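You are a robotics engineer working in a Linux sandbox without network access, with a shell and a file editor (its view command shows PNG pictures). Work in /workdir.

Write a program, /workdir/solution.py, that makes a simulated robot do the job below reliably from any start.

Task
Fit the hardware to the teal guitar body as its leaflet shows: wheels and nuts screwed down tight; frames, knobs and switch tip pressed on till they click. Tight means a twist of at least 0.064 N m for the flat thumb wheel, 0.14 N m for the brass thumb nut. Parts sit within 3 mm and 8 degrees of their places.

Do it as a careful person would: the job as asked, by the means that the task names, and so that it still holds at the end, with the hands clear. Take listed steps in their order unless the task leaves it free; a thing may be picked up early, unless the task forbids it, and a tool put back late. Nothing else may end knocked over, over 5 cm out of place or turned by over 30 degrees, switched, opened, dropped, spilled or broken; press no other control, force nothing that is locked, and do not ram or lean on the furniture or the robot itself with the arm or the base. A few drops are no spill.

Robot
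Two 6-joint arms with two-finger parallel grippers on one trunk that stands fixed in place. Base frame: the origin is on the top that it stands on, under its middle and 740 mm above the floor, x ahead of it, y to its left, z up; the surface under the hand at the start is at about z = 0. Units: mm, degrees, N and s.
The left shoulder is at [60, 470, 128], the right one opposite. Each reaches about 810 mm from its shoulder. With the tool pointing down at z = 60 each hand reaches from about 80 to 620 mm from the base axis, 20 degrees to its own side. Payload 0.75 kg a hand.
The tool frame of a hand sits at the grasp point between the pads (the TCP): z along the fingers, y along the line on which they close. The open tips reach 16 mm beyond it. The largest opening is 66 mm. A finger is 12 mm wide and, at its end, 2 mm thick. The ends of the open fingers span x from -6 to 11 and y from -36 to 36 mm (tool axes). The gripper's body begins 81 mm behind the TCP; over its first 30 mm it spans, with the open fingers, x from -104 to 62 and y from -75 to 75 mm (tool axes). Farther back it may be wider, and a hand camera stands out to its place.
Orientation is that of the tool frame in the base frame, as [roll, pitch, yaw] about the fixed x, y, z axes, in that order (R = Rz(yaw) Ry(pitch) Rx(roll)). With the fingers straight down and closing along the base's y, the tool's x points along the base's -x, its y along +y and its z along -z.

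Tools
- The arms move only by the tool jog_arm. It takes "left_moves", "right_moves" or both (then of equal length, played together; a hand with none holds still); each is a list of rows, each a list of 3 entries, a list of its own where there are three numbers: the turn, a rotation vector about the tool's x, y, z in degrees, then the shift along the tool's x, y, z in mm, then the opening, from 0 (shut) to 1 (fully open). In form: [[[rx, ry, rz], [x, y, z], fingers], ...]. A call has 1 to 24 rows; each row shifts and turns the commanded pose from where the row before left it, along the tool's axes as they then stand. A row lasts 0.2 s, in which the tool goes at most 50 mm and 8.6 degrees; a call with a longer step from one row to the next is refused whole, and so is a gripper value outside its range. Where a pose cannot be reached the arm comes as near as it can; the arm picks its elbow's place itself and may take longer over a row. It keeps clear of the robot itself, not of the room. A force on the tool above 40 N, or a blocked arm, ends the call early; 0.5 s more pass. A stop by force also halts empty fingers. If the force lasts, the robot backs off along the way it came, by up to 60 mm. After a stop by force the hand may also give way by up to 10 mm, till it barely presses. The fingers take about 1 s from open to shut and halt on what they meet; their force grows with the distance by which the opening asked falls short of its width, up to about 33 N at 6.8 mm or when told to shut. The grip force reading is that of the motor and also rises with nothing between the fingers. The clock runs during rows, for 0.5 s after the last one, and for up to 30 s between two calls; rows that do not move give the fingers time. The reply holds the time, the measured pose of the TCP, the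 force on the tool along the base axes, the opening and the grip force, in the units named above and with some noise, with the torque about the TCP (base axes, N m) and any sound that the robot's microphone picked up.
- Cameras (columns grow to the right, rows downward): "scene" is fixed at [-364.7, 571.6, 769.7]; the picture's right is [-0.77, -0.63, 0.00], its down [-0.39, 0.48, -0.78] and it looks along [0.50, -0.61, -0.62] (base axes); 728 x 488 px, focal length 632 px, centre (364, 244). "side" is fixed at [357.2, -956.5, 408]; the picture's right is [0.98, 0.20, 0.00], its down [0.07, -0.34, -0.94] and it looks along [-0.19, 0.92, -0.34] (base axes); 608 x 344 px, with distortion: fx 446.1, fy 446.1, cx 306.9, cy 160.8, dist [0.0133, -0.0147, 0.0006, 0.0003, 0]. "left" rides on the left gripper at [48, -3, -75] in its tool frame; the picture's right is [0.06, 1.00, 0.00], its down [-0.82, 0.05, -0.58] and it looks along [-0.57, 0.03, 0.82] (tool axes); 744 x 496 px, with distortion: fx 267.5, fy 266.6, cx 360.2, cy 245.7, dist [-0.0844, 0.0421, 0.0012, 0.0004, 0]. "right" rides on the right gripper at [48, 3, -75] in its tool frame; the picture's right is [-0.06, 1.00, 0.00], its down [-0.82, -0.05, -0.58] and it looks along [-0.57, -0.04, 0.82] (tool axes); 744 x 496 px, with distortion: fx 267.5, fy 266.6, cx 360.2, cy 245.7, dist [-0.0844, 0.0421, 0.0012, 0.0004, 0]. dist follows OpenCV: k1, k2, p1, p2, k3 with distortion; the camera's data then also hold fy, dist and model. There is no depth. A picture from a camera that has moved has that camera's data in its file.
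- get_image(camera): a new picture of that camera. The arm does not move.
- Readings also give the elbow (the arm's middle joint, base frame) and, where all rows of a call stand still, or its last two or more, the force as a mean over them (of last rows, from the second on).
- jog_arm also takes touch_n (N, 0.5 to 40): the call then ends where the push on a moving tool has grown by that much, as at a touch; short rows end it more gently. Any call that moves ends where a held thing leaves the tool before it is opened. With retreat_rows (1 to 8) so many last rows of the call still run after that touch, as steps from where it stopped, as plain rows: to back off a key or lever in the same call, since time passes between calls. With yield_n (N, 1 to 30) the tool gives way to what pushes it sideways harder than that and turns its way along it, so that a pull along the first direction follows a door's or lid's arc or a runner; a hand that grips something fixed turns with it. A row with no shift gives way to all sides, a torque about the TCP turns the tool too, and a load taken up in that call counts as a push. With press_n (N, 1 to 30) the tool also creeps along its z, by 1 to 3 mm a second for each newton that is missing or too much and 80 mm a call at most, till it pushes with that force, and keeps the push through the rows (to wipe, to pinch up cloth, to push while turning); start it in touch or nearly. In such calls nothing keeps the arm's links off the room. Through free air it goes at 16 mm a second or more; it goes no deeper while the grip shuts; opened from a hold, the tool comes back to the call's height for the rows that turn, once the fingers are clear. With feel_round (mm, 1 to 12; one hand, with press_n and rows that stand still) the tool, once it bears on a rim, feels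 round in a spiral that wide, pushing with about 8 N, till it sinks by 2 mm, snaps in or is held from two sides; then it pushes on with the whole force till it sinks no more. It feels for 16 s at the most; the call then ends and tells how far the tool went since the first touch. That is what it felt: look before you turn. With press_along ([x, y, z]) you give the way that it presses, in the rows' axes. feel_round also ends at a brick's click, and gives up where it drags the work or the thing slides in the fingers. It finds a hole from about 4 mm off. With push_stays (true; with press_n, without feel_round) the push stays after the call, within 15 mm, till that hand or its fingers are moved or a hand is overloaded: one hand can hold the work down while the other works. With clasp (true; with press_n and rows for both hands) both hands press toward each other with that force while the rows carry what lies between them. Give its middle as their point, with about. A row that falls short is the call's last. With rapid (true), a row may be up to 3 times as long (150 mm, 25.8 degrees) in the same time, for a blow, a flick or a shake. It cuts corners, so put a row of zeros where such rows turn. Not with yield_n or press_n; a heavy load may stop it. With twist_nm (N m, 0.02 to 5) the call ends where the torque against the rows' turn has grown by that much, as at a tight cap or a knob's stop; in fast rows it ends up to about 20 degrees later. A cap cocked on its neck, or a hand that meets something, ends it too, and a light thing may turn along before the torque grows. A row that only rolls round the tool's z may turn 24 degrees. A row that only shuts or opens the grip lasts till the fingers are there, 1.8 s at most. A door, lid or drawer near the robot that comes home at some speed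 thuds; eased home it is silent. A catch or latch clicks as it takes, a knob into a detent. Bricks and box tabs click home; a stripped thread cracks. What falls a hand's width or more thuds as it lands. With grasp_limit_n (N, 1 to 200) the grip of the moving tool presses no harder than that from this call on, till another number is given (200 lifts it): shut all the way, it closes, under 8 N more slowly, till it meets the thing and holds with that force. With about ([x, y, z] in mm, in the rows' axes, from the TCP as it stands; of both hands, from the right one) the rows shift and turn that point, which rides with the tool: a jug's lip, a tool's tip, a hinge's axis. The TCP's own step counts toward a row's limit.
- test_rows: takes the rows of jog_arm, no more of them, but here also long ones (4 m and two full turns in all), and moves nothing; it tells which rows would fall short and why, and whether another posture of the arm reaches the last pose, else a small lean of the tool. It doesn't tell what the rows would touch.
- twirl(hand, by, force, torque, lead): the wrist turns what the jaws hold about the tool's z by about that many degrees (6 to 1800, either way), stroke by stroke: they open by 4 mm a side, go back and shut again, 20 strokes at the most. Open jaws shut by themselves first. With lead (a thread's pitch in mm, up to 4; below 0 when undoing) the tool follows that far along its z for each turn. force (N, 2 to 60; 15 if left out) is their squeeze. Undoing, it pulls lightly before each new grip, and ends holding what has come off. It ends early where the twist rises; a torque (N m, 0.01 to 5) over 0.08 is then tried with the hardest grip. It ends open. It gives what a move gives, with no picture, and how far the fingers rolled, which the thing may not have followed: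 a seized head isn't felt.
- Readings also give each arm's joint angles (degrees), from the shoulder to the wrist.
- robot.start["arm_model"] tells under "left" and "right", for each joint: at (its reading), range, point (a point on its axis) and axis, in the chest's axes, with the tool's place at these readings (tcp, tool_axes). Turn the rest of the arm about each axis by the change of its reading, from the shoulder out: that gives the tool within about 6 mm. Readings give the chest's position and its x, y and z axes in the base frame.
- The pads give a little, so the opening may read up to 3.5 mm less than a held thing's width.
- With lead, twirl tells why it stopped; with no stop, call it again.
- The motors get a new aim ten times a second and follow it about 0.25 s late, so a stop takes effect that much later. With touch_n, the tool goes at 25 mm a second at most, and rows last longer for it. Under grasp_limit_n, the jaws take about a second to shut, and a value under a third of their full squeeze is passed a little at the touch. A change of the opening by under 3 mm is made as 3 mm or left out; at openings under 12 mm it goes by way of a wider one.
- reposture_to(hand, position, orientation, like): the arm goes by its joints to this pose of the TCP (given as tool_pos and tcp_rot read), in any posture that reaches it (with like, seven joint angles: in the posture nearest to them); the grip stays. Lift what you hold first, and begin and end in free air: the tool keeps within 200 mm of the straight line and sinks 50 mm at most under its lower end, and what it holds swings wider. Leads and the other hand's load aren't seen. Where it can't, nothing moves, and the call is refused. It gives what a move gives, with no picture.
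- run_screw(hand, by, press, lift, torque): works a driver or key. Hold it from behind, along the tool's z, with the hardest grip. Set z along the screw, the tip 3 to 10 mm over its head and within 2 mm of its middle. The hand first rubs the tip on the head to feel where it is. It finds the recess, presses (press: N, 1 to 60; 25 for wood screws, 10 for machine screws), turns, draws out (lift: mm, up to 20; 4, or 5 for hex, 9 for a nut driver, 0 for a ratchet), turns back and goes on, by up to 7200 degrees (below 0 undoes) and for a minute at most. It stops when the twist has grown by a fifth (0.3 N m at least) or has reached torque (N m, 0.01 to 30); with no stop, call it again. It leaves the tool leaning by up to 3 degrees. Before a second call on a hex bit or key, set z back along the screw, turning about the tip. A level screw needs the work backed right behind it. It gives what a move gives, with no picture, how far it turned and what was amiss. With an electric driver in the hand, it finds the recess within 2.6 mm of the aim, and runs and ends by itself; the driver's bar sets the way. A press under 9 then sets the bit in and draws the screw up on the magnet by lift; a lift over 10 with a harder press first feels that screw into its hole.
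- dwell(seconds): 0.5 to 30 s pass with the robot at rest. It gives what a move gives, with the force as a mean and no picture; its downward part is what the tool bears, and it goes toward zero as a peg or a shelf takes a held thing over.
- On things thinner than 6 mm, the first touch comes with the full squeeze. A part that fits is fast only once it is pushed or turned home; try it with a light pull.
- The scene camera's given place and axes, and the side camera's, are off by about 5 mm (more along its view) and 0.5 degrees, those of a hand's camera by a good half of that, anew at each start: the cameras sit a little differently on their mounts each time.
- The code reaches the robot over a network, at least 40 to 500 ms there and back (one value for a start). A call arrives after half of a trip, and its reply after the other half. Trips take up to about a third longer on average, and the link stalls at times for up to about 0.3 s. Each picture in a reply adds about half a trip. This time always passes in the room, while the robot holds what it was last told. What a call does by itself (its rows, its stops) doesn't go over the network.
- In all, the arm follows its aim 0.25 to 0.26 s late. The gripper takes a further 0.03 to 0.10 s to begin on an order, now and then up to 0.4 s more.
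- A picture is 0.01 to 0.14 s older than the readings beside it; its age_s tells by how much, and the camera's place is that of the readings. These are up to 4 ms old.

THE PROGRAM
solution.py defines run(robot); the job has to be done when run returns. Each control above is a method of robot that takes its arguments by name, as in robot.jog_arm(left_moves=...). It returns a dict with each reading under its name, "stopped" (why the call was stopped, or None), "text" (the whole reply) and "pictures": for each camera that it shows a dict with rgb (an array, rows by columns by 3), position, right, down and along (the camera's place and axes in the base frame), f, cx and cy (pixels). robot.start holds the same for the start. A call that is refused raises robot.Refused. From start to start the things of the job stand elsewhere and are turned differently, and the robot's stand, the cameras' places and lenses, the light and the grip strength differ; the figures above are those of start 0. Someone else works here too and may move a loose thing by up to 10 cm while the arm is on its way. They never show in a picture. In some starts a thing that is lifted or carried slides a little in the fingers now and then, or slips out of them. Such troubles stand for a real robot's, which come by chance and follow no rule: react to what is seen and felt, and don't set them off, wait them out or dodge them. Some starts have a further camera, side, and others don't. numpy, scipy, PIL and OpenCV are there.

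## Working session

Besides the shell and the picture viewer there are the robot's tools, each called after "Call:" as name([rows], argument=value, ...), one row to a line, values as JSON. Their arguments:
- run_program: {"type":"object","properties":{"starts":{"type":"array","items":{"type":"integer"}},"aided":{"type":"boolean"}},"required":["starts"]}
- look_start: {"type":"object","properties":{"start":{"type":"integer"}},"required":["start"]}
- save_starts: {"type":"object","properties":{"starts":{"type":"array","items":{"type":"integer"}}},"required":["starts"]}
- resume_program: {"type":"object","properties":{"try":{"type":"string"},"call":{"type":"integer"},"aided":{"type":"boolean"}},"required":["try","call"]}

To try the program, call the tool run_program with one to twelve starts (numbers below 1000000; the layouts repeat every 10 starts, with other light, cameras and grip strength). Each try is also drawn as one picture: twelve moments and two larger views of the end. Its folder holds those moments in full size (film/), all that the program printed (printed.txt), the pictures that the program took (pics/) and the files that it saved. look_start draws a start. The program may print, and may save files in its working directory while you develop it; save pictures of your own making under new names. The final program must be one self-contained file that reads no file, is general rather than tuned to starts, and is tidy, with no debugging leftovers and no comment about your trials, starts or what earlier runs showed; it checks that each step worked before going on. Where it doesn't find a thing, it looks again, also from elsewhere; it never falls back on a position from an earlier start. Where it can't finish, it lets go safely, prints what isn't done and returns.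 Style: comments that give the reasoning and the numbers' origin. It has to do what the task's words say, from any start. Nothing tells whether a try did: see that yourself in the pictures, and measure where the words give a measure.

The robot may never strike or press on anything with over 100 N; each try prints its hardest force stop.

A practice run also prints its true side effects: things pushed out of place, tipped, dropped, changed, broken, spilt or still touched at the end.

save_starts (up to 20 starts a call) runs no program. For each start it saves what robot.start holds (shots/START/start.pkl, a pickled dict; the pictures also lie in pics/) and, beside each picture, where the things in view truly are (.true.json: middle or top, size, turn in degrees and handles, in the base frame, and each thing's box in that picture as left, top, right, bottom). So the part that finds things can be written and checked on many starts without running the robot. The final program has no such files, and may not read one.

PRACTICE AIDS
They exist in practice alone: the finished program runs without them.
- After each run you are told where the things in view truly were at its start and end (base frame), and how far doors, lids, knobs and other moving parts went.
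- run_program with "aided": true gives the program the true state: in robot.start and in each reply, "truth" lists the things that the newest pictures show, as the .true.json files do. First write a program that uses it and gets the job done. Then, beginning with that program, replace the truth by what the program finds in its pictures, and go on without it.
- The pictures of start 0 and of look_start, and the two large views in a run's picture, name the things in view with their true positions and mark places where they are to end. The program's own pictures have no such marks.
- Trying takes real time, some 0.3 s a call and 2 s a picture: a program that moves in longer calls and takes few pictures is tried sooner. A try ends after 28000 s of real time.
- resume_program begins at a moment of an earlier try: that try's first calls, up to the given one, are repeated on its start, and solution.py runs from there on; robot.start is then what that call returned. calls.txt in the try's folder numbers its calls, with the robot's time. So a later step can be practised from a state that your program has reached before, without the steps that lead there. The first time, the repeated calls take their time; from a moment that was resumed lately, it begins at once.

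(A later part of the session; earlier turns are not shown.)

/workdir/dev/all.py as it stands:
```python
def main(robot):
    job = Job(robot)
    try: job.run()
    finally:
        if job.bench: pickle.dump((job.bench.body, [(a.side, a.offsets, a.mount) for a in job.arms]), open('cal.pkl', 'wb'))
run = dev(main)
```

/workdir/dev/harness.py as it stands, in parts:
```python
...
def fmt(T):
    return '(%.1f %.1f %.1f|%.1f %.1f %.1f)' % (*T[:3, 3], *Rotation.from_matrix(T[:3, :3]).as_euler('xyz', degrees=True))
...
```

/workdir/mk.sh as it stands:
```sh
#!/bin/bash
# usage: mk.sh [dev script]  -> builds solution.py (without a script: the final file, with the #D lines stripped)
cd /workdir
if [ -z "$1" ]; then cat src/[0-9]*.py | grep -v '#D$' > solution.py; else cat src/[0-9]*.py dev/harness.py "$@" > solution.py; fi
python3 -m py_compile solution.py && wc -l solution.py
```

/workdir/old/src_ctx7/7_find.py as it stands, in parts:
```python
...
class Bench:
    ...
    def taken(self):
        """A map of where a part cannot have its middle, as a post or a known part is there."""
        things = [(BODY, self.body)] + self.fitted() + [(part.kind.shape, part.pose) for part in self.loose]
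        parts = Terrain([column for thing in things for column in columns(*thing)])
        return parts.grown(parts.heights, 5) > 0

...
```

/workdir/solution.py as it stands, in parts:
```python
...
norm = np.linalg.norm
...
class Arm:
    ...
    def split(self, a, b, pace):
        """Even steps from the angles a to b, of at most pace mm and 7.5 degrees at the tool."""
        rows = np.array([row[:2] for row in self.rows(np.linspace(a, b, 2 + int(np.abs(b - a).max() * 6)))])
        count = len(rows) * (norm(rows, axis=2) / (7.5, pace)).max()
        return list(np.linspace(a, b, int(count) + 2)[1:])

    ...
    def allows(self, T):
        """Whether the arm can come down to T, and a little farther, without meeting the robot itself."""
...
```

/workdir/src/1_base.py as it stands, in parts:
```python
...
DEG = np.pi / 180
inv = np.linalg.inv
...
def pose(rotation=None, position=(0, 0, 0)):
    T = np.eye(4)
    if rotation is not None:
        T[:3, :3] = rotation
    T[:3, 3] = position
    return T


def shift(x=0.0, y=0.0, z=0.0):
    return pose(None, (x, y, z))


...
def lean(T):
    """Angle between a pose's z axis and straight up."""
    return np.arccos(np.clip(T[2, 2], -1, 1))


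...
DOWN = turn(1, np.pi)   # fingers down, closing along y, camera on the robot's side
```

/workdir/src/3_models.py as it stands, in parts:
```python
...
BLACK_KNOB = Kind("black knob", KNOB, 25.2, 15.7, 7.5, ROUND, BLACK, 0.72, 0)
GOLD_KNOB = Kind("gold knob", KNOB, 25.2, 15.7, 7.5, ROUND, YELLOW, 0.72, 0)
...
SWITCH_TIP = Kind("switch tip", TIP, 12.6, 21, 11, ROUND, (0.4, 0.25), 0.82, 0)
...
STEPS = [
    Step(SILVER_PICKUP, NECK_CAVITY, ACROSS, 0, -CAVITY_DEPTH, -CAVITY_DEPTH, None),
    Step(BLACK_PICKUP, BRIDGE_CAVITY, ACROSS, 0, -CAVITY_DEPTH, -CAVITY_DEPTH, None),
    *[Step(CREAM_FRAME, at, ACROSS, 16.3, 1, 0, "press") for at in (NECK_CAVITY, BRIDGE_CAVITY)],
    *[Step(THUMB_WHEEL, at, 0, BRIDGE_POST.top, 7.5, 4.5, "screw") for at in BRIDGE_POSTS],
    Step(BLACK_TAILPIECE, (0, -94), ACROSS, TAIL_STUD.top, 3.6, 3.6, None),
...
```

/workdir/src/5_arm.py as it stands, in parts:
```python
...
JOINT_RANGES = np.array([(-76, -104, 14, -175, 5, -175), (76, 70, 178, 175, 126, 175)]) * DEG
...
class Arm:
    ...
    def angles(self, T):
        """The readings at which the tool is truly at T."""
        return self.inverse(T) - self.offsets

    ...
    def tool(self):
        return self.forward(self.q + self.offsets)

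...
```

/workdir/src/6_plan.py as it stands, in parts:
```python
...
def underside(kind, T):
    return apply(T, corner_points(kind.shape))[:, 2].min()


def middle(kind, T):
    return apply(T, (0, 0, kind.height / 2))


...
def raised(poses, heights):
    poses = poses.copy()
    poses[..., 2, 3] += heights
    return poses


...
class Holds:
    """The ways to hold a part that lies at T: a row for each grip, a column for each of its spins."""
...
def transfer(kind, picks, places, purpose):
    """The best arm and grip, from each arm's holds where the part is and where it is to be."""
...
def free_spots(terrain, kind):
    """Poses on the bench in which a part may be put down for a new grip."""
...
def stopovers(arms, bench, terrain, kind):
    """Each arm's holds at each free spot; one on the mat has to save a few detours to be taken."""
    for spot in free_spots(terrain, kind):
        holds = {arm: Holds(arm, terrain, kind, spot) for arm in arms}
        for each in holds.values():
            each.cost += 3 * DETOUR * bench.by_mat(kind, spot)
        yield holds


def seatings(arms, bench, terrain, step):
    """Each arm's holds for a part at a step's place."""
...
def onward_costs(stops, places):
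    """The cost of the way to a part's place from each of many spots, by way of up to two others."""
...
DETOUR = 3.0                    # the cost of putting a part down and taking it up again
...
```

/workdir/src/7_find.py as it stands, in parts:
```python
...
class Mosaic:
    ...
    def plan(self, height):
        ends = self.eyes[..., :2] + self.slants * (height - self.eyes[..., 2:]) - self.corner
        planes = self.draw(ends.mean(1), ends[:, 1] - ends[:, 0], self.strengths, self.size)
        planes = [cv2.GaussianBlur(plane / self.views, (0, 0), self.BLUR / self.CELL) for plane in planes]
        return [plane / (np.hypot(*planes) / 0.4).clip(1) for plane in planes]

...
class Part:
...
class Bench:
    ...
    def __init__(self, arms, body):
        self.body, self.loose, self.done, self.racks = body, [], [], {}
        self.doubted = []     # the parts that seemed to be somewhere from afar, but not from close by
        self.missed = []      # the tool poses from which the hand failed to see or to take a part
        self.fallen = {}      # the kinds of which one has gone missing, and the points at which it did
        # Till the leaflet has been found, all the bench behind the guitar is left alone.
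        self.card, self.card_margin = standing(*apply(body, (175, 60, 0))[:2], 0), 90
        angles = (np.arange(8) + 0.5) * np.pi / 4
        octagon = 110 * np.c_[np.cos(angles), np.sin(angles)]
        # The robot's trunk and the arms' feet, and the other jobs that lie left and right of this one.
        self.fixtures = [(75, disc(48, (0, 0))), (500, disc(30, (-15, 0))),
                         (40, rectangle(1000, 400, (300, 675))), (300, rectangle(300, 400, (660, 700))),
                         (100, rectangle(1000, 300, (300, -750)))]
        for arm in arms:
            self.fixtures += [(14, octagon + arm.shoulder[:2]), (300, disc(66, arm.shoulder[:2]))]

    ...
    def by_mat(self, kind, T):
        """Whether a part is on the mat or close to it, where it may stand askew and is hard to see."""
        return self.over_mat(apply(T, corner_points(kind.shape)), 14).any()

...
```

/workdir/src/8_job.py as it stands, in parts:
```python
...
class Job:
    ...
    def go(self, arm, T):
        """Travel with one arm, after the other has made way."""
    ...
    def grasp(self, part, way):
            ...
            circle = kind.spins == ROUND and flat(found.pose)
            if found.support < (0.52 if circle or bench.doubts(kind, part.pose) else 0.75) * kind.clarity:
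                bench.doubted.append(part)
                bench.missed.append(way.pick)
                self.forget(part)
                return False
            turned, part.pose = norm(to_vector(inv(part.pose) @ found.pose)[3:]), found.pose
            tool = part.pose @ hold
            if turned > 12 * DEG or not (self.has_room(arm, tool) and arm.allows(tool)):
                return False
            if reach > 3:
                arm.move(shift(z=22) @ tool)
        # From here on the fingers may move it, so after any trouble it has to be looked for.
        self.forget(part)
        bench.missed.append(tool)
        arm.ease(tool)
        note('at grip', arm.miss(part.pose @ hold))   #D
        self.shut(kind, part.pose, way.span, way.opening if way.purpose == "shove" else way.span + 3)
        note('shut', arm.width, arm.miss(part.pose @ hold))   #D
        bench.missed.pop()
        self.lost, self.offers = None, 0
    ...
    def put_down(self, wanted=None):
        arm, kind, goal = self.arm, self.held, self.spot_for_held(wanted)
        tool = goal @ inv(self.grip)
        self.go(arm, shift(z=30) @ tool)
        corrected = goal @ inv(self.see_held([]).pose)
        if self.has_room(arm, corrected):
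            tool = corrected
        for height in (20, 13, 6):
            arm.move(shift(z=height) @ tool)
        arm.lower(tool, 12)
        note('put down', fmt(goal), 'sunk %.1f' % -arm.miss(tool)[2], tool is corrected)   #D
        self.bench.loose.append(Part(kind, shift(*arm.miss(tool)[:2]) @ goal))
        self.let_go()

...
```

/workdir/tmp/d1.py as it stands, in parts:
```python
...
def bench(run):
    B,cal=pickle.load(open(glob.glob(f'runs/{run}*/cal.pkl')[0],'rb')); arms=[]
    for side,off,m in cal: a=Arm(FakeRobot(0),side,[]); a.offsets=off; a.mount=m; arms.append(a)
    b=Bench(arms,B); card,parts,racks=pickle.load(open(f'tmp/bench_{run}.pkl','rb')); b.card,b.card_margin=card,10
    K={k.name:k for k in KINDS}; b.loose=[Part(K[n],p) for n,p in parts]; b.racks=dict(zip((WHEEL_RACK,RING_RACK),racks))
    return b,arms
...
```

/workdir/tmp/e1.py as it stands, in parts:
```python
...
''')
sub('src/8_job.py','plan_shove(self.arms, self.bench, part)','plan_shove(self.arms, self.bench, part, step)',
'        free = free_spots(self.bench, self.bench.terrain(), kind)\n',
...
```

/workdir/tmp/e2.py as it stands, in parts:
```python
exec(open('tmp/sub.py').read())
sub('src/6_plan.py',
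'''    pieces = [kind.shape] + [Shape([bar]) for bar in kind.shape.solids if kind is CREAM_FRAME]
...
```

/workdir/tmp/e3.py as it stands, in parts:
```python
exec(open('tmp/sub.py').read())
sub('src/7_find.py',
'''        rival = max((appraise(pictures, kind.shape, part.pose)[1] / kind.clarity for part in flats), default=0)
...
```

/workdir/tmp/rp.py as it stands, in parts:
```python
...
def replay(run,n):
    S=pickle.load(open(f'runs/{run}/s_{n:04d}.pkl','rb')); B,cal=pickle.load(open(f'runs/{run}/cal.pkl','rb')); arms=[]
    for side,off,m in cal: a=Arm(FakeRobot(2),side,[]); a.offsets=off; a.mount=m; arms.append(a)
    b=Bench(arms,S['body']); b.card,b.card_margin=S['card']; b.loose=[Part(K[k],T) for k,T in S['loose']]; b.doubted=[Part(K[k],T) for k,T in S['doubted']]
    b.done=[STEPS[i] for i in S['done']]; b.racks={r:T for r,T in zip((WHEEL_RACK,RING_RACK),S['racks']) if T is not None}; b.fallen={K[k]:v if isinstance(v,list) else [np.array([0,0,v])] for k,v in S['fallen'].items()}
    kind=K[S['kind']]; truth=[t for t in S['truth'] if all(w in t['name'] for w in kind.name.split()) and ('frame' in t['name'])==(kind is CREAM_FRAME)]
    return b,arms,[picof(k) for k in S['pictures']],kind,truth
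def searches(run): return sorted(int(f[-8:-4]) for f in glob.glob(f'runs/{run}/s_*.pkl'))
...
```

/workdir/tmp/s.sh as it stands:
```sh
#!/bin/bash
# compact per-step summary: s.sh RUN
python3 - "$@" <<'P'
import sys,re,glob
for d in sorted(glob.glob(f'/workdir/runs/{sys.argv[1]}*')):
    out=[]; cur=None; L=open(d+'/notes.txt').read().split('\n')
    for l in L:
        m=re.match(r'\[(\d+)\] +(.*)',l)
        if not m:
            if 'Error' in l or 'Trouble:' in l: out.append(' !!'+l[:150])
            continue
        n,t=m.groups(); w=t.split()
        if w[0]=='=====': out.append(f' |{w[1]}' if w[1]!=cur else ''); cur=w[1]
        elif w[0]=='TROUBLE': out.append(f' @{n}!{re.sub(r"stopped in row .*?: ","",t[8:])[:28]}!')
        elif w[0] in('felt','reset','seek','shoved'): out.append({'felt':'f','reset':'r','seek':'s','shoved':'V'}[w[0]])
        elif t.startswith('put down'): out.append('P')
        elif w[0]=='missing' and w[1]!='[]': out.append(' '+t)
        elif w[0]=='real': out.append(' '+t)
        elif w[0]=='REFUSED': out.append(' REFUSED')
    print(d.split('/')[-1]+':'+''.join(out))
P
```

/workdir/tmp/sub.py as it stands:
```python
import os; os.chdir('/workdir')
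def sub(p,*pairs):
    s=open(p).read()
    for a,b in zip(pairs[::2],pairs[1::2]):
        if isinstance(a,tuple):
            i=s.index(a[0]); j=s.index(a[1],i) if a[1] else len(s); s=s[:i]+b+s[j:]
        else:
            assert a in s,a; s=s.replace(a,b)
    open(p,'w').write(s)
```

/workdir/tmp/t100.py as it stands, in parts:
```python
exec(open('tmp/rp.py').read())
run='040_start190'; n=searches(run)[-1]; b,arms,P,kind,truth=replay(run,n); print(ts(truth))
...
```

Call:
run_program(starts=[200,201,202,203,205,206,208,209])

```text
start 200: the program ran to its end; ended at 1419 s after 1132 calls; force stops 0; side effects: none; picture: runs/042_start200/film.png
truly, at the start (base frame, mm): silver pickup middle [85.0, 195.0, 17.0], turned 68.0 degrees; black pickup middle [299.0, 231.0, 17.0], turned -29.0 degrees; silver bridge middle [535.0, -346.0, 7.0], turned 93.0 degrees; black tailpiece middle [77.0, -309.0, 6.0], turned -106.0 degrees; black switch ring middle [432.0, 236.0, 16.0], turned -91.0 degrees; white pickguard middle [432.0, 341.0, 16.0], turned -91.0 degrees; cream pickup frame middle [195.0, 278.0, 5.0], turned -61.0 degrees; cream pickup frame middle [315.0, 328.0, 5.0], turned -68.0 degrees; flat thumb wheel middle [363.0, -298.0, 15.0], turned -94.0 degrees; brass thumb nut middle [266.0, -422.0, 6.0], turned -98.0 degrees; flat thumb wheel middle [418.0, -302.0, 15.0], turned -94.0 degrees; brass thumb nut middle [332.0, -426.0, 12.0], turned 137.0 degrees; gold guitar knob middle [191.0, -454.0, 8.0], turned -104.0 degrees; gold guitar knob middle [245.0, -258.0, 8.0], turned -179.0 degrees; black guitar knob middle [138.0, -103.0, 8.0], turned 57.0 degrees; black guitar knob middle [520.0, -270.0, 8.0], turned 73.0 degrees
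truly, at the end (base frame, mm): silver pickup middle [336.0, 21.0, 41.0], turned -91.0 degrees; black pickup middle [333.0, -65.0, 41.0], turned 90.0 degrees; silver bridge middle [332.0, -112.0, 59.0], turned 89.0 degrees; black tailpiece middle [331.0, -160.0, 51.0], turned -91.0 degrees; black switch ring middle [427.0, 89.0, 44.0], turned -47.0 degrees; white pickguard middle [261.0, 37.0, 51.0], turned -92.0 degrees; cream pickup frame middle [334.0, -65.0, 47.0], turned 91.0 degrees; cream pickup frame middle [336.0, 21.0, 47.0], turned -91.0 degrees; flat thumb wheel middle [370.0, -112.0, 49.0], turned -69.0 degrees; brass thumb nut middle [372.0, -160.0, 63.0], turned -86.0 degrees; flat thumb wheel middle [296.0, -110.0, 49.0], turned -63.0 degrees; brass thumb nut middle [290.0, -158.0, 63.0], turned 160.0 degrees; gold guitar knob middle [223.0, -98.0, 52.0], turned -48.0 degrees; gold guitar knob middle [244.0, -53.0, 52.0], turned 179.0 degrees; black guitar knob middle [248.0, -193.0, 52.0], turned 145.0 degrees; black guitar knob middle [225.0, -147.0, 52.0], turned 162.0 degrees

start 201: the program ran to its end; ended at 1571 s after 1141 calls; force stops 0; side effects: none; picture: runs/042_start201/film.png
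truly, at the start (base frame, mm): silver pickup middle [317.0, 229.0, 17.0], turned -28.0 degrees; black pickup middle [203.0, 268.0, 17.0], turned -9.0 degrees; silver bridge middle [135.0, -20.0, 7.0], turned 168.0 degrees; black tailpiece middle [255.0, -274.0, 6.0], turned -74.0 degrees; black switch ring middle [450.0, 240.0, 16.0], turned -90.0 degrees; white pickguard middle [448.0, 345.0, 16.0], turned -90.0 degrees; cream pickup frame middle [558.0, 315.0, 5.0], turned 170.0 degrees; cream pickup frame middle [293.0, 336.0, 5.0], turned -142.0 degrees; flat thumb wheel middle [355.0, -311.0, 15.0], turned -92.0 degrees; brass thumb nut middle [544.0, -246.0, 6.0], turned -36.0 degrees; flat thumb wheel middle [410.0, -313.0, 15.0], turned -92.0 degrees; brass thumb nut middle [72.0, -254.0, 6.0], turned 99.0 degrees; gold guitar knob middle [604.0, -350.0, 8.0], turned -155.0 degrees; gold guitar knob middle [47.0, -192.0, 8.0], turned -124.0 degrees; black guitar knob middle [133.0, -267.0, 8.0], turned -155.0 degrees; black guitar knob middle [521.0, -364.0, 8.0], turned -93.0 degrees
truly, at the end (base frame, mm): silver pickup middle [339.0, 27.0, 41.0], turned 89.0 degrees; black pickup middle [337.0, -60.0, 41.0], turned -89.0 degrees; silver bridge middle [336.0, -106.0, 59.0], turned -90.0 degrees; black tailpiece middle [336.0, -155.0, 51.0], turned 89.0 degrees; black switch ring middle [429.0, 96.0, 44.0], turned -45.0 degrees; white pickguard middle [263.0, 41.0, 51.0], turned -91.0 degrees; cream pickup frame middle [338.0, -60.0, 47.0], turned -88.0 degrees; cream pickup frame middle [339.0, 26.0, 47.0], turned -91.0 degrees; flat thumb wheel middle [374.0, -106.0, 49.0], turned -66.0 degrees; brass thumb nut middle [378.0, -154.0, 63.0],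 turned 113.0 degrees; flat thumb wheel middle [300.0, -106.0, 49.0], turned -54.0 degrees; brass thumb nut middle [296.0, -153.0, 63.0], turned 139.0 degrees; gold guitar knob middle [248.0, -49.0, 52.0], turned 25.0 degrees; gold guitar knob middle [227.0, -95.0, 52.0], turned -33.0 degrees; black guitar knob middle [253.0, -189.0, 52.0], turned -127.0 degrees; black guitar knob middle [230.0, -144.0, 52.0], turned 56.0 degrees

start 202: the program ran to its end; ended at 1569 s after 1096 calls; force stops 0; side effects: none; picture: runs/042_start202/film.png
truly, at the start (base frame, mm): silver pickup middle [120.0, 267.0, 17.0], turned -97.0 degrees; black pickup middle [390.0, 264.0, 17.0], turned 2.0 degrees; silver bridge middle [71.0, -316.0, 7.0], turned -71.0 degrees; black tailpiece middle [250.0, -329.0, 6.0], turned -86.0 degrees; black switch ring middle [496.0, 251.0, 16.0], turned -88.0 degrees; white pickguard middle [490.0, 356.0, 16.0], turned -88.0 degrees; cream pickup frame middle [109.0, -3.0, 5.0], turned -113.0 degrees; cream pickup frame middle [276.0, 237.0, 5.0], turned -67.0 degrees; flat thumb wheel middle [365.0, -305.0, 15.0], turned -90.0 degrees; brass thumb nut middle [328.0, -373.0, 6.0], turned 16.0 degrees; flat thumb wheel middle [420.0, -305.0, 15.0], turned -90.0 degrees; brass thumb nut middle [180.0, -263.0, 6.0], turned -74.0 degrees; gold guitar knob middle [520.0, -454.0, 8.0], turned 127.0 degrees; gold guitar knob middle [136.0, -186.0, 8.0], turned -154.0 degrees; black guitar knob middle [545.0, -349.0, 8.0], turned 35.0 degrees; black guitar knob middle [183.0, -383.0, 8.0], turned 148.0 degrees
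truly, at the end (base frame, mm): silver pickup middle [338.0, 26.0, 41.0], turned -91.0 degrees; black pickup middle [338.0, -60.0, 41.0], turned -90.0 degrees; silver bridge middle [336.0, -106.0, 59.0], turned 89.0 degrees; black tailpiece middle [336.0, -155.0, 51.0], turned -91.0 degrees; black switch ring middle [429.0, 95.0, 44.0], turned -41.0 degrees; white pickguard middle [263.0, 42.0, 51.0], turned -91.0 degrees; cream pickup frame middle [338.0, -60.0, 47.0], turned -90.0 degrees; cream pickup frame middle [339.0, 26.0, 47.0], turned -92.0 degrees; flat thumb wheel middle [374.0, -106.0, 49.0], turned -68.0 degrees; brass thumb nut middle [377.0, -155.0, 63.0], turned 48.0 degrees; flat thumb wheel middle [300.0, -105.0, 49.0], turned -53.0 degrees; brass thumb nut middle [295.0, -153.0, 63.0], turned -91.0 degrees; gold guitar knob middle [248.0, -49.0, 52.0], turned -161.0 degrees; gold guitar knob middle [227.0, -94.0, 52.0], turned -65.0 degrees; black guitar knob middle [229.0, -143.0, 52.0], turned 94.0 degrees; black guitar knob middle [253.0, -189.0, 52.0], turned 174.0 degrees

start 203: the program ran to its end; ended at 1899 s after 1144 calls; force stops 0; side effects: none; picture: runs/042_start203/film.png
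truly, at the start (base frame, mm): silver pickup middle [136.0, 221.0, 17.0], turned -84.0 degrees; black pickup middle [259.0, 302.0, 17.0], turned -7.0 degrees; silver bridge middle [537.0, -322.0, 7.0], turned -69.0 degrees; black tailpiece middle [242.0, -353.0, 6.0], turned -96.0 degrees; black switch ring middle [435.0, 235.0, 16.0], turned -93.0 degrees; white pickguard middle [438.0, 340.0, 16.0], turned -93.0 degrees; cream pickup frame middle [345.0, 242.0, 5.0], turned -91.0 degrees; cream pickup frame middle [566.0, 279.0, 5.0], turned 84.0 degrees; flat thumb wheel middle [365.0, -305.0, 15.0], turned -90.0 degrees; brass thumb nut middle [283.0, -399.0, 6.0], turned 103.0 degrees; flat thumb wheel middle [420.0, -305.0, 15.0], turned -90.0 degrees; brass thumb nut middle [231.0, -453.0, 6.0], turned 74.0 degrees; gold guitar knob middle [133.0, -142.0, 8.0], turned 61.0 degrees; gold guitar knob middle [291.0, -302.0, 8.0], turned -88.0 degrees; black guitar knob middle [9.0, -281.0, 8.0], turned -73.0 degrees; black guitar knob middle [36.0, -175.0, 8.0], turned -143.0 degrees
truly, at the end (base frame, mm): silver pickup middle [339.0, 27.0, 41.0], turned -90.0 degrees; black pickup middle [338.0, -59.0, 41.0], turned -89.0 degrees; silver bridge middle [337.0, -105.0, 59.0], turned -90.0 degrees; black tailpiece middle [336.0, -154.0, 51.0], turned -91.0 degrees; black switch ring middle [429.0, 96.0, 44.0], turned -50.0 degrees; white pickguard middle [264.0, 42.0, 51.0], turned -91.0 degrees; cream pickup frame middle [339.0, 27.0, 47.0], turned -91.0 degrees; cream pickup frame middle [338.0, -59.0, 47.0], turned 92.0 degrees; flat thumb wheel middle [375.0, -106.0, 49.0], turned -70.0 degrees; brass thumb nut middle [296.0, -153.0, 63.0], turned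 127.0 degrees; flat thumb wheel middle [301.0, -105.0, 49.0], turned -52.0 degrees; brass thumb nut middle [378.0, -154.0, 63.0], turned 94.0 degrees; gold guitar knob middle [228.0, -94.0, 52.0], turned 150.0 degrees; gold guitar knob middle [248.0, -48.0, 52.0], turned -74.0 degrees; black guitar knob middle [254.0, -188.0, 52.0], turned -72.0 degrees; black guitar knob middle [230.0, -143.0, 52.0], turned -53.0 degrees

start 205: the program ran to its end; ended at 2063 s after 1531 calls; force stops 0; side effects: none; picture: runs/042_start205/film.png
truly, at the start (base frame, mm): silver pickup middle [330.0, 239.0, 17.0], turned -125.0 degrees; black pickup middle [317.0, 393.0, 17.0], turned -52.0 degrees; silver bridge middle [131.0, -138.0, 7.0], turned 157.0 degrees; black tailpiece middle [515.0, -398.0, 6.0], turned 144.0 degrees; black switch ring middle [438.0, 228.0, 16.0], turned -88.0 degrees; white pickguard middle [433.0, 333.0, 16.0], turned -88.0 degrees; cream pickup frame middle [585.0, 360.0, 5.0], turned -134.0 degrees; cream pickup frame middle [147.0, 273.0, 5.0], turned 6.0 degrees; flat thumb wheel middle [365.0, -305.0, 15.0], turned -90.0 degrees; brass thumb nut middle [333.0, -442.0, 10.0], turned 66.0 degrees; flat thumb wheel middle [420.0, -305.0, 15.0], turned -90.0 degrees; brass thumb nut middle [523.0, -179.0, 6.0], turned -91.0 degrees; gold guitar knob middle [221.0, -373.0, 8.0], turned 99.0 degrees; gold guitar knob middle [154.0, -292.0, 8.0], turned 107.0 degrees; black guitar knob middle [213.0, -268.0, 8.0], turned -172.0 degrees; black guitar knob middle [261.0, -317.0, 8.0], turned 140.0 degrees
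truly, at the end (base frame, mm): silver pickup middle [340.0, 27.0, 41.0], turned -91.0 degrees; black pickup middle [339.0, -58.0, 41.0], turned 90.0 degrees; silver bridge middle [339.0, -104.0, 59.0], turned 89.0 degrees; black tailpiece middle [339.0, -153.0, 51.0], turned 90.0 degrees; black switch ring middle [430.0, 97.0, 44.0], turned -43.0 degrees; white pickguard middle [264.0, 42.0, 51.0], turned -91.0 degrees; cream pickup frame middle [339.0, -59.0, 47.0], turned -90.0 degrees; cream pickup frame middle [340.0, 27.0, 47.0], turned 89.0 degrees; flat thumb wheel middle [376.0, -105.0, 49.0], turned -67.0 degrees; brass thumb nut middle [298.0, -152.0, 63.0], turned 95.0 degrees; flat thumb wheel middle [302.0, -104.0, 49.0], turned -53.0 degrees; brass thumb nut middle [380.0, -153.0, 63.0], turned -130.0 degrees; gold guitar knob middle [229.0, -94.0, 52.0], turned 144.0 degrees; gold guitar knob middle [249.0, -48.0, 52.0], turned 106.0 degrees; black guitar knob middle [232.0, -143.0, 52.0], turned -143.0 degrees; black guitar knob middle [256.0, -188.0, 52.0], turned -178.0 degrees

start 206: the program ran to its end; ended at 1467 s after 1081 calls; force stops 0; side effects: none; picture: runs/042_start206/film.png
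truly, at the start (base frame, mm): silver pickup middle [227.0, 369.0, 17.0], turned 91.0 degrees; black pickup middle [566.0, 329.0, 17.0], turned 13.0 degrees; silver bridge middle [89.0, -123.0, 7.0], turned 156.0 degrees; black tailpiece middle [322.0, -268.0, 6.0], turned -101.0 degrees; black switch ring middle [367.0, 238.0, 16.0], turned -116.0 degrees; white pickguard middle [411.0, 333.0, 16.0], turned -116.0 degrees; cream pickup frame middle [113.0, 111.0, 5.0], turned -130.0 degrees; cream pickup frame middle [69.0, 235.0, 5.0], turned -50.0 degrees; flat thumb wheel middle [362.0, -347.0, 15.0], turned -82.0 degrees; brass thumb nut middle [516.0, -291.0, 6.0], turned -20.0 degrees; flat thumb wheel middle [416.0, -339.0, 15.0], turned -82.0 degrees; brass thumb nut middle [556.0, -419.0, 6.0], turned -85.0 degrees; gold guitar knob middle [155.0, -223.0, 8.0], turned -96.0 degrees; gold guitar knob middle [285.0, -445.0, 8.0], turned -165.0 degrees; black guitar knob middle [27.0, -316.0, 8.0], turned 139.0 degrees; black guitar knob middle [267.0, -354.0, 8.0], turned -40.0 degrees
truly, at the end (base frame, mm): silver pickup middle [337.0, 22.0, 41.0], turned 89.0 degrees; black pickup middle [334.0, -63.0, 41.0], turned 88.0 degrees; silver bridge middle [333.0, -109.0, 59.0], turned 88.0 degrees; black tailpiece middle [330.0, -158.0, 51.0], turned -92.0 degrees; black switch ring middle [429.0, 90.0, 44.0], turned -42.0 degrees; white pickguard middle [262.0, 40.0, 51.0], turned -93.0 degrees; cream pickup frame middle [334.0, -64.0, 47.0], turned -92.0 degrees; cream pickup frame middle [337.0, 22.0, 47.0], turned 90.0 degrees; flat thumb wheel middle [369.0, -111.0, 49.0], turned -69.0 degrees; brass thumb nut middle [372.0, -159.0, 63.0], turned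 108.0 degrees; flat thumb wheel middle [296.0, -108.0, 49.0], turned -40.0 degrees; brass thumb nut middle [290.0, -156.0, 63.0], turned -43.0 degrees; gold guitar knob middle [245.0, -50.0, 52.0], turned -97.0 degrees; gold guitar knob middle [223.0, -96.0, 52.0], turned -120.0 degrees; black guitar knob middle [247.0, -191.0, 52.0], turned 136.0 degrees; black guitar knob middle [224.0, -145.0, 52.0], turned 32.0 degrees

start 208: the program ran to its end; ended at 1639 s after 1111 calls; force stops 0; side effects: none; picture: runs/042_start208/film.png
truly, at the start (base frame, mm): silver pickup middle [96.0, 89.0, 17.0], turned -127.0 degrees; black pickup middle [95.0, 297.0, 17.0], turned -166.0 degrees; silver bridge middle [249.0, -443.0, 7.0], turned 172.0 degrees; black tailpiece middle [247.0, -293.0, 6.0], turned 143.0 degrees; black switch ring middle [516.0, 269.0, 16.0], turned -63.0 degrees; white pickguard middle [467.0, 361.0, 16.0], turned -63.0 degrees; cream pickup frame middle [262.0, 274.0, 5.0], turned -91.0 degrees; cream pickup frame middle [375.0, 327.0, 5.0], turned 6.0 degrees; flat thumb wheel middle [332.0, -317.0, 15.0], turned -87.0 degrees; brass thumb nut middle [519.0, -317.0, 6.0], turned 167.0 degrees; flat thumb wheel middle [387.0, -314.0, 15.0], turned -87.0 degrees; brass thumb nut middle [384.0, -447.0, 12.0], turned -165.0 degrees; gold guitar knob middle [27.0, -160.0, 8.0], turned 134.0 degrees; gold guitar knob middle [124.0, -153.0, 8.0], turned -51.0 degrees; black guitar knob middle [172.0, -267.0, 8.0], turned -52.0 degrees; black guitar knob middle [63.0, -291.0, 8.0], turned 115.0 degrees
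truly, at the end (base frame, mm): silver pickup middle [339.0, 27.0, 41.0], turned 90.0 degrees; black pickup middle [339.0, -59.0, 41.0], turned 91.0 degrees; silver bridge middle [338.0, -105.0, 59.0], turned 90.0 degrees; black tailpiece middle [338.0, -153.0, 51.0], turned 90.0 degrees; black switch ring middle [430.0, 97.0, 44.0], turned -20.0 degrees; white pickguard middle [264.0, 42.0, 51.0], turned -90.0 degrees; cream pickup frame middle [339.0, 27.0, 47.0], turned -90.0 degrees; cream pickup frame middle [339.0, -59.0, 47.0], turned -88.0 degrees; flat thumb wheel middle [302.0, -105.0, 49.0], turned -52.0 degrees; brass thumb nut middle [298.0, -152.0, 63.0], turned -162.0 degrees; flat thumb wheel middle [376.0, -105.0, 49.0], turned -67.0 degrees; brass thumb nut middle [380.0, -153.0, 63.0], turned -162.0 degrees; gold guitar knob middle [229.0, -94.0, 52.0], turned -123.0 degrees; gold guitar knob middle [249.0, -48.0, 52.0], turned 67.0 degrees; black guitar knob middle [232.0, -143.0, 52.0], turned -38.0 degrees; black guitar knob middle [255.0, -188.0, 52.0], turned -173.0 degrees

start 209: the program ran to its end; ended at 1490 s after 1078 calls; force stops 0; side effects: none; picture: runs/042_start209/film.png
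truly, at the start (base frame, mm): silver pickup middle [64.0, 274.0, 17.0], turned 21.0 degrees; black pickup middle [87.0, 90.0, 17.0], turned -35.0 degrees; silver bridge middle [501.0, -380.0, 7.0], turned 24.0 degrees; black tailpiece middle [116.0, -132.0, 6.0], turned 70.0 degrees; black switch ring middle [504.0, 257.0, 16.0], turned -111.0 degrees; white pickguard middle [540.0, 356.0, 16.0], turned -111.0 degrees; cream pickup frame middle [289.0, 254.0, 5.0], turned 94.0 degrees; cream pickup frame middle [240.0, 384.0, 5.0], turned 112.0 degrees; flat thumb wheel middle [334.0, -330.0, 15.0], turned -94.0 degrees; brass thumb nut middle [319.0, -426.0, 12.0], turned 142.0 degrees; flat thumb wheel middle [388.0, -333.0, 15.0], turned -94.0 degrees; brass thumb nut middle [386.0, -266.0, 6.0], turned -103.0 degrees; gold guitar knob middle [257.0, -292.0, 8.0], turned -178.0 degrees; gold guitar knob middle [303.0, -266.0, 8.0], turned -24.0 degrees; black guitar knob middle [478.0, -459.0, 8.0], turned -63.0 degrees; black guitar knob middle [140.0, -280.0, 8.0], turned -59.0 degrees
truly, at the end (base frame, mm): silver pickup middle [339.0, 28.0, 41.0], turned 90.0 degrees; black pickup middle [338.0, -59.0, 41.0], turned 91.0 degrees; silver bridge middle [338.0, -105.0, 59.0], turned 89.0 degrees; black tailpiece middle [338.0, -154.0, 51.0], turned 90.0 degrees; black switch ring middle [429.0, 97.0, 44.0], turned -36.0 degrees; white pickguard middle [264.0, 42.0, 51.0], turned -91.0 degrees; cream pickup frame middle [339.0, 27.0, 47.0], turned 90.0 degrees; cream pickup frame middle [339.0, -59.0, 47.0], turned -88.0 degrees; flat thumb wheel middle [301.0, -105.0, 49.0], turned -51.0 degrees; brass thumb nut middle [379.0, -153.0, 63.0], turned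 -142.0 degrees; flat thumb wheel middle [375.0, -105.0, 49.0], turned -69.0 degrees; brass thumb nut middle [297.0, -153.0, 63.0], turned -106.0 degrees; gold guitar knob middle [249.0, -48.0, 52.0], turned -164.0 degrees; gold guitar knob middle [228.0, -94.0, 52.0], turned -30.0 degrees; black guitar knob middle [231.0, -143.0, 52.0], turned 7.0 degrees; black guitar knob middle [255.0, -188.0, 52.0], turned -59.0 degrees
```

```bash
cd /workdir; bash tmp/s.sh 042 | cut -c1-700; for r in runs/042*; do echo $r $(grep -c . $r/printed.txt) $(awk '/===== 12/,/===== 13/' $r/notes.txt | grep -o "heard[^]]*\|'snap[^]]*\|'click[^]]*" | tail -1 | cut -c1-60); done
```

```text
042_start200: |0 |1 |2 |3 |4 |5 |6 @465!it lies where no hand can ta!sVs |7 |8 |9 |10f |11f |12PPPf |13 |14 |15 |16f real 1147 cpu 102
042_start201: |0 |1 |2 |3 |4 |5 |6 |7Vs |8P |9P |10 |11 |12PPP |13s |14 |15 |16P real 1168 cpu 118
042_start202: |0 |1 |2 |3P |4 |5 |6 |7 |8 |9 |10 |11 |12PsPPP |13 |14f |15 |16 real 1195 cpu 96
042_start203: |0 |1f |2s |3 |4 |5 |6 |7 |8 |9 |10 |11 |12 @799!the hand met something on it!sVsPP |13P |14P |15P @1081!it has turned in the fingers! |16 real 1330 cpu 111
042_start205: |0s |1 |2 |3 |4 |5 |6 |7Vs |8P |9P |10 |11 |12PPPPPPPPPP @1185!it could not be got into a h!PPPPPPP |13 |14 |15 |16 real 1479 cpu 169
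042_start206: |0 |1 |2f |3P |4 |5 |6 |7Vs |8 |9P |10 |11f |12PPf |13 |14P |15 |16 real 1122 cpu 100
042_start208: |0P |1sVs |2 |3 |4 |5 |6 |7 |8 |9 |10 |11 |12VsPPf |13 |14 |15f |16P real 1247 cpu 114
042_start209: |0Vs |1 |2 |3 |4 |5 |6 |7 |8 |9 |10 |11 |12r @819!the arm cannot get there!VsPP |13 |14 |15f |16 real 1138 cpu 95
runs/042_start200 0 heard: snap
runs/042_start201 0 heard: snap
runs/042_start202 0 heard: snap
runs/042_start203 0 heard: snap
runs/042_start205 0 'snap'
runs/042_start206 0 'snap'
runs/042_start208 0 heard: snap
runs/042_start209 0 heard: snap
```

```bash
cd /workdir && awk '/===== 12/,/===== 13/' runs/042_start205/notes.txt | grep "plan\|put down\|TROUBLE" | sed 's/plan switch tip//; s/\.[0-9]//g' | cut -c1-170; echo; awk '/===== 6/,/===== 7/' runs/042_start200/notes.txt | head -12 | cut -c1-200
```

```text
[922]  right 18 (80 -294 6|90 0 -48) tool (77 -297 18|0 20 41) regrip (515 -350 6|90 0 -30)
[943] put down (515 -350 6|90 0 -30) sunk 1 True
[947]  right 13 (514 -350 6|90 0 -30) tool (504 -369 15|0 40 -120) regrip (150 240 0|0 0 30)
[972] put down (260 -414 6|-90 0 -120) sunk 1 True
[976]  right 13 (260 -415 6|-90 0 -120) tool (279 -425 15|-0 40 -30) regrip (150 240 0|0 0 30)
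[999] put down (200 -414 6|-90 0 -120) sunk 2 True
[1003]  right 13 (201 -416 6|-90 0 -120) tool (220 -426 15|-0 40 -30) regrip (150 240 0|0 0 30)
[1027] put down (200 -414 6|-90 0 -120) sunk 1 True
[1031]  right 13 (203 -416 6|-90 0 -120) tool (221 -426 15|-0 40 -30) regrip (150 240 0|0 0 30)
[1054] put down (260 -414 6|-90 0 -120) sunk 0 True
[1058]  right 13 (262 -415 6|-90 0 -120) tool (280 -425 15|-0 40 -30) regrip (150 240 0|0 0 30)
[1082] put down (260 -414 6|-90 0 -120) sunk 1 True
[1086]  right 13 (259 -415 6|-90 0 -120) tool (278 -425 15|-0 40 -30) regrip (150 240 0|0 0 30)
[1106] put down (260 -414 6|-90 0 -120) sunk 1 True
[1110]  right 13 (258 -414 6|-90 0 -120) tool (277 -424 15|-0 40 -30) regrip (150 240 0|0 0 30)
[1131] put down (259 -420 6|-90 -0 -90) sunk 2 True
[1135]  right 16 (258 -420 6|-90 -0 -90) tool (272 -420 18|-0 -0 -0) regrip (504 -429 6|-90 0 -30)
[1155] put down (504 -429 6|-90 0 -30) sunk 1 True
[1159]  right 13 (504 -430 6|-90 0 -30) tool (514 -412 15|-0 40 60) regrip (150 240 0|0 0 30)
[1182] put down (260 -414 6|-90 0 -120) sunk 2 True
[1185] TROUBLE it could not be got into a hand
[1188]  right 13 (261 -414 6|-90 0 -120) tool (279 -424 15|-0 40 -30) regrip (150 240 0|0 0 30)
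[1208] put down (260 -414 6|-90 0 -120) sunk 0 True
[1212]  right 13 (260 -414 6|-90 0 -120) tool (279 -425 15|-0 40 -30) regrip (150 240 0|0 0 30)
[1235] put down (200 -414 6|-90 0 -120) sunk 1 True
[1239]  right 13 (202 -414 6|-90 0 -120) tool (220 -425 15|-0 40 -30) regrip (150 240 0|0 0 30)
[1263] put down (260 -414 6|-90 0 -120) sunk 1 True
[1267]  right 13 (261 -415 6|-90 0 -120) tool (279 -426 15|-0 40 -30) regrip (150 240 0|0 0 30)
[1289] put down (200 -414 6|-90 0 -120) sunk 1 True
[1293]  right 13 (200 -414 6|-90 0 -120) tool (218 -425 15|-0 40 -30) regrip (150 240 0|0 0 30)
[1315] put down (200 -414 6|-90 0 -120) sunk 0 True
[1319]  right 13 (200 -414 6|-90 0 -120) tool (218 -424 15|-0 40 -30) regrip (150 240 0|0 0 30)
[1342] put down (260 -414 6|-90 0 -120) sunk 0 True
[1346]  right 13 (260 -415 6|-90 0 -120) tool (279 -426 15|-0 40 -30) regrip (150 240 0|0 0 30)
[1367] put down (150 240 0|0 0 30) sunk 3 True
[1371]  left 0 (148 235 0|0 0 30) tool (150 233 23|-0 0 -45) fit 

[430] ===== 6 tailpiece  
[431]   < test_rows right hand would fall short: row 13 (row 13: the arm would meet the robot's body; short by 7.0 mm and 0.0 degrees; no clear posture reaches the last pose from here; it does with th
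[432]   < test_rows right hand would fall short: row 13 (row 13: the arm would meet the robot's body; short by 6.0 mm and 0.0 degrees; no clear posture reaches the last pose from here; it does with th
[433]   < test_rows right hand would fall short: row 13 (row 13: the arm would meet the robot's body; short by 15.0 mm and 0.0 degrees; no clear posture reaches the last pose from here; it does with t
[434]   < test_rows right hand would fall short: row 13 (row 13: the arm would meet the robot's body; short by 13.0 mm and 0.0 degrees; no clear posture reaches the last pose from here; it does with t
[435]   < test_rows right hand would fall short: row 13 (row 13: the arm would meet the robot's body; short by 27.0 mm and 0.0 degrees; no clear posture reaches the last pose from here; it does with t
[436]   < test_rows right hand would fall short: row 13 (row 13: the arm would meet the robot's body; short by 23.0 mm and 0.0 degrees; no clear posture reaches the last pose from here; it does with t
[437]   < test_rows right hand would fall short: row 13 (row 13: the arm would meet the robot's body; short by 9.0 mm and 0.0 degrees; no clear posture reaches the last pose from here; it does with th
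[438]   < test_rows right hand would fall short: row 13 (row 13: the arm would meet the robot's body; short by 7.0 mm and 0.0 degrees; no clear posture reaches the last pose from here; it does with th
[439]   < test_rows right hand would fall short: row 13 (row 13: the arm would meet the robot's body; short by 15.0 mm and 0.0 degrees; no clear posture reaches the last pose from here; it does with t
[440]   < test_rows right hand would fall short: row 13 (row 13: the arm would meet the robot's body; short by 11.0 mm and 0.0 degrees; no clear posture reaches the last pose from here; it does with t
[442] plan tailpiece right 2.9 (73.8 -310.6 -0.3|-0.1 0.3 73.7) tool (117.5 -323.3 19.2|0.0 5.0 -16.3) shove (113.8 -270.6 -0.3|-0.1 0.3 73.7)
```

```bash
cd /workdir && cat > tmp/t102.py <<'E'
exec(open('tmp/rp.py').read())
run='042_start205'; n=searches(run)[-1]; b,arms,P,kind,truth=replay(run,n); print(n,JOINT_RANGES/DEG)
b.done=STEPS[:12]; b.loose=[p for p in b.loose if p.kind in (BLACK_KNOB,GOLD_KNOB)]; kind=SWITCH_TIP
part=Part(kind,pose(Rotation.from_euler('xyz',[-90,0,-120],degrees=True).as_matrix(),(260,-415,6.3))); b.loose.append(part)
w=plan(arms,b,part,STEPS[12]); tool=w.goal@inv(w.start)@w.pick; print(w.cost,fmt(w.goal),fmt(tool@DOWN),w.arm.angles(tool)/DEG,w.arm.angles(shift(z=40)@tool)/DEG)
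terrain=b.terrain(without=part); places=seatings(arms,b,terrain,STEPS[12]); spots=free_spots(terrain,kind); stops=list(stopovers(arms,b,terrain,kind)); on=onward_costs(stops,places)
picks={arm:Holds(arm,terrain,kind,part.pose) for arm in arms}
R=sorted([(transfer(kind,picks,h,'r').cost+o,o,fmt(s)) for s,h,o in zip(spots,stops,on)])[:6]
for r in R: print(r)
print([a.offsets/DEG for a in arms])
for s,h,o in zip(spots,stops,on):
    if lean(s)<.1 and s[0,3]<160: print(fmt(s),o,[float(x.cost.min()) for x in h.values()],float(transfer(kind,picks,h,'r').cost))
E
python3 tmp/t102.py; awk '/===== 12/,/===== 13/' runs/042_start205/notes.txt | grep "in hand\|shut" | sed -n 4,9p
```

```text
545 [[ -76. -104.   14. -175.    5. -175.]
 [  76.   70.  178.  175.  126.  175.]]
16.716774 (510.0 -300.0 0.0|0.0 0.0 -15.0) (507.6 -308.9 21.1|0.0 -50.0 75.0) [   1.43   28.92  106.15   70.64   51.03 -124.19] [   1.43   23.87  105.11   66.52   53.51 -117.28]
(np.float32(13.716776), np.float32(5.735854), '(510.0 -300.0 0.0|0.0 0.0 0.0)')
(np.float32(13.7205925), np.float32(5.735866), '(510.0 -420.0 0.0|0.0 0.0 0.0)')
(np.float32(13.721815), np.float32(5.7359204), '(510.0 -360.0 0.0|0.0 0.0 0.0)')
(np.float32(13.781147), np.float32(5.7359214), '(270.0 -420.0 0.0|0.0 0.0 0.0)')
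(np.float32(13.86058), np.float32(5.7360497), '(270.0 -360.0 0.0|0.0 0.0 0.0)')
(np.float32(14.038504), np.float32(5.967802), '(210.0 -420.0 0.0|0.0 0.0 0.0)')
[array([ 0.42, -0.11,  0.19, -2.62,  1.21,  2.82]), array([-0.38,  0.33, -0.44, -1.04, -1.09, -1.73])]
(150.0 -360.0 0.0|0.0 0.0 0.0) 6.187317 [0.8114923238754272, inf] 8.465897560119629
(150.0 -240.0 0.0|0.0 0.0 0.0) 5.7358904 [0.00044428944238461554, inf] 8.701990127563477
(150.0 -180.0 0.0|0.0 0.0 0.0) 5.741149 [0.07276560366153717, inf] inf
(150.0 -120.0 0.0|0.0 0.0 0.0) 5.769383 [0.2250463366508484, inf] inf
(150.0 -60.0 0.0|0.0 0.0 0.0) 2.7806058 [0.4422195553779602, 1.7105562686920166] inf
(150.0 0.0 0.0|0.0 0.0 0.0) 1.5757452 [0.800079345703125, 0.8120740652084351] inf
(150.0 60.0 0.0|0.0 0.0 0.0) 1.1354618 [1.6025737524032593, 0.4472075402736664] inf
(150.0 120.0 0.0|0.0 0.0 0.0) 0.75247383 [2.470332145690918, 0.21970613300800323] inf
(150.0 180.0 0.0|0.0 0.0 0.0) 0.44323564 [inf, 0.07541779428720474] inf
(150.0 240.0 0.0|0.0 0.0 0.0) 0.25336924 [inf, 0.0032380172051489353] inf
(150.0 300.0 0.0|0.0 0.0 0.0) 0.65463156 [inf, 0.24789097905158997] inf
(150.0 360.0 0.0|0.0 0.0 0.0) 1.4718462 [inf, 0.8676908016204834] inf
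[961] shut 11.0 [-2.26  4.18  1.74]
[963] in hand (1.83 0.03 -0.89|-0.01 5.99 0.00) 0.92 13 w 11.0
[965] in hand (-0.23 -0.01 0.60|-0.02 -0.16 0.03) 0.85 13 w 11.0
[988] shut 11.0 [-0.73 -0.26  1.25]
[990] in hand (0.83 -0.03 -0.38|-0.06 -0.22 0.09) 0.86 21 w 11.0
[992] in hand (-0.60 0.03 1.60|-0.06 9.88 0.05) 0.93 15 w 11.0
```

```bash
cd /workdir && awk '/===== 6/,/===== 7/' runs/042_start200/notes.txt | sed -n 13,70p | sed 's/test_rows right hand would fall short: row 13 (row 13: the arm would meet the robot.s body;/TR/' | cut -c1-130 | awk '!/TR/ {if(n) print n" refusals"; n=0; print} /TR/ {n++}' | head -30; grep -n -A6 "^class Trouble" src/*.py;  grep -n -A3 "^class Stuck" src/*.py; grep -h "===== 6" -A14 runs/032_start140/notes.txt runs/029_start110/notes.txt runs/028_start100/notes.txt | grep "plan\|TROUBLE" | cut -c1-170
```

```text
[444] spot (-0.30 6.26 -2.87|0.14 0.00 0.53) z -3.2 0.91 93 
9 refusals
[467] ===== 6 tailpiece  
[482]    leaning tailpiece (74.1 -310.3 1.4|-0.6 -3.5 74.3) 0.84 4 gaps 1.4 0.3
[482]    leaning tailpiece (74.1 -310.3 1.4|-0.6 -3.5 74.3) 0.84 4 gaps 1.5 0.4
[482]    leaning tailpiece (73.8 -311.1 1.1|-0.2 0.1 74.3) 0.82 4 gaps 1.1 0.9
[482]    leaning tailpiece (74.1 -310.2 1.7|-0.3 -4.1 74.3) 0.85 4 gaps 1.7 0.7
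[482]    leaning tailpiece (-53.0 -239.6 48.4|-0.9 -32.2 1.2) -0.01 1 gaps 48.5 42.7
[482]    leaning tailpiece (74.6 -311.8 6.7|-13.6 3.7 74.6) 0.91 4 gaps 6.0 -5.9
[482]    rack (276.5 -331.1 -0.0|0.1 -1.1 88.9) 0.5 2
[482]    rack (126.9 -188.7 -0.0|0.0 -0.2 90.1) 0.39 1
[482]    rack (-3.9 -392.4 -0.1|-0.1 0.1 177.0) 0.21 1
[482]    rack (30.6 -343.6 -0.0|-0.0 0.0 1.4) 0.22 4
[482]    cand tailpiece (73.9 -310.7 -0.1|0.0 -0.0 73.6) 0.93 0.07 0.5 4
[482] seek tailpiece ['(73.9 -310.7 -0.1|0.0 -0.0 73.6)'] 
1 refusals
[484]   < test_rows right hand would fall short: row 12, 13 (row 12: the arm would meet the robot's body; short by 5.0 mm and 10.0
[485]   < test_rows right hand would fall short: row 12, 13 (row 12: the arm would meet the robot's body; short by 6.0 mm and 1.0 
[486]   < test_rows right hand would fall short: row 12, 13 (row 12: the arm would meet the robot's body; short by 2.0 mm and 4.0 
[487]   < test_rows right hand would fall short: row 12, 13 (row 12: the arm would meet the robot's body; short by 8.0 mm and 3.0 
[488]   < test_rows right hand would fall short: row 12, 13 (row 12: the arm would meet the robot's body; short by 7.0 mm and 13.0
1 refusals
[490]   < test_rows right hand would fall short: row 12, 13 (row 12: the arm would meet the robot's body; short by 5.0 mm and 10.0
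[491]   < test_rows right hand would fall short: row 12, 13 (row 12: the arm would meet the robot's body; short by 6.0 mm and 1.0 
2 refusals
[494]   < test_rows right hand would fall short: row 12, 13 (row 12: the arm would meet the robot's body; short by 3.0 mm and 6.0 
[495]   < test_rows right hand would fall short: row 12, 13 (row 12: the arm would meet the robot's body; short by 6.0 mm and 1.0 
[496]   < test_rows right hand would fall short: row 12, 13 (row 12: the arm would meet the robot's body; short by 3.0 mm and 1.0 
[497]   < test_rows right hand would fall short: row 12, 13 (row 12: the arm would meet the robot's body; short by 8.0 mm and 2.0 
7 refusals
src/5_arm.py:22:class Trouble(Exception):
src/5_arm.py-23-    """A step did not work; the message says what was seen or felt."""
src/5_arm.py-24-
src/5_arm.py-25-    weight = 1   # how many attempts it uses up
src/5_arm.py-26-
src/5_arm.py-27-
src/5_arm.py-28-class Stuck(Trouble):
src/5_arm.py:28:class Stuck(Trouble):
src/5_arm.py-29-    """All that the program knows has been tried, so that going on is of little use."""
src/5_arm.py-30-
src/5_arm.py-31-    weight = 5
[467] plan tailpiece right 2.6 (72.5 -312.7 -0.6|-0.0 0.4 74.0) tool (80.4 -312.4 17.6|-0.0 25.0 2.0) shove (112.5 -272.7 -0.6|-0.0 0.4 74.0)
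[471] plan tailpiece right 1.9 (71.6 -313.6 -0.8|-0.2 0.3 74.6) tool (76.4 -314.8 18.7|-0.4 9.8 -15.5) fit 
[490] plan tailpiece right 3.0 (73.7 -309.9 -0.5|-0.0 0.3 73.7) tool (98.8 -317.3 20.2|0.0 -15.0 163.7) shove (113.7 -269.9 -0.5|-0.0 0.3 73.7)
```

```bash
cd /workdir && cat > tmp/e4.py <<'E'
exec(open('tmp/sub.py').read())
sub('src/6_plan.py',
'''    """Each arm's holds at each free spot; one on the mat has to save a few detours to be taken."""
    for spot in free_spots(terrain, kind):
        holds = {arm: Holds(arm, terrain, kind, spot) for arm in arms}
        for each in holds.values():
            each.cost += 3 * DETOUR * bench.by_mat(kind, spot)
''','''    """Each arm's holds at each free spot.  One that is shunned or by the mat is a last resort."""
    for spot in free_spots(terrain, kind):
        holds = {arm: Holds(arm, terrain, kind, spot) for arm in arms}
        faults = bench.by_mat(kind, spot) + sum(norm(middle(kind, spot) - at) < 30 for at in bench.shunned)
        for each in holds.values():
            each.cost += 3 * DETOUR * faults
''')
sub('src/7_find.py',
'''        self.fallen = {} ''','''        self.shunned = []     # the points at which a part could not be put down as planned
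        self.fallen = {} ''')
sub('src/8_job.py',
'''        tool = goal @ inv(self.grip)
        self.go(arm, shift(z=30) @ tool)
''','''        if wanted is not None and norm(middle(kind, goal) - middle(kind, wanted)) > 5:
            self.bench.shunned.append(middle(kind, wanted))   # or the next plan would be the same
        tool = goal @ inv(self.grip)
        self.go(arm, shift(z=30) @ tool)
''',
'''arm.allows(tool)):
                return False
''','''arm.allows(tool)):
                # The arm's errors can put it 3 mm into the bench, where no plan would take it.
                part.pose = raised(part.pose, max(min(floors) - underside(kind, part.pose), 0))
                return False
''')
E
python3 tmp/e4.py; ./mk.sh && awk 'length>110' solution.py; python3 - <<'E'
exec(open('/workdir/tmp/t102.py').read().split("w=plan")[0])
w=plan(arms,b,part,STEPS[12]); print(w.cost,fmt(w.goal)); b.shunned.append(middle(kind,w.goal))
w=plan(arms,b,part,STEPS[12]); print(w.cost,fmt(w.goal))
E
./mk.sh dev/all.py
```

```text
2587 solution.py
545 [[ -76. -104.   14. -175.    5. -175.]
 [  76.   70.  178.  175.  126.  175.]]
16.716774 (510.0 -300.0 0.0|0.0 0.0 -15.0)
16.720592 (510.0 -420.0 0.0|0.0 0.0 -45.0)
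2721 solution.py
```

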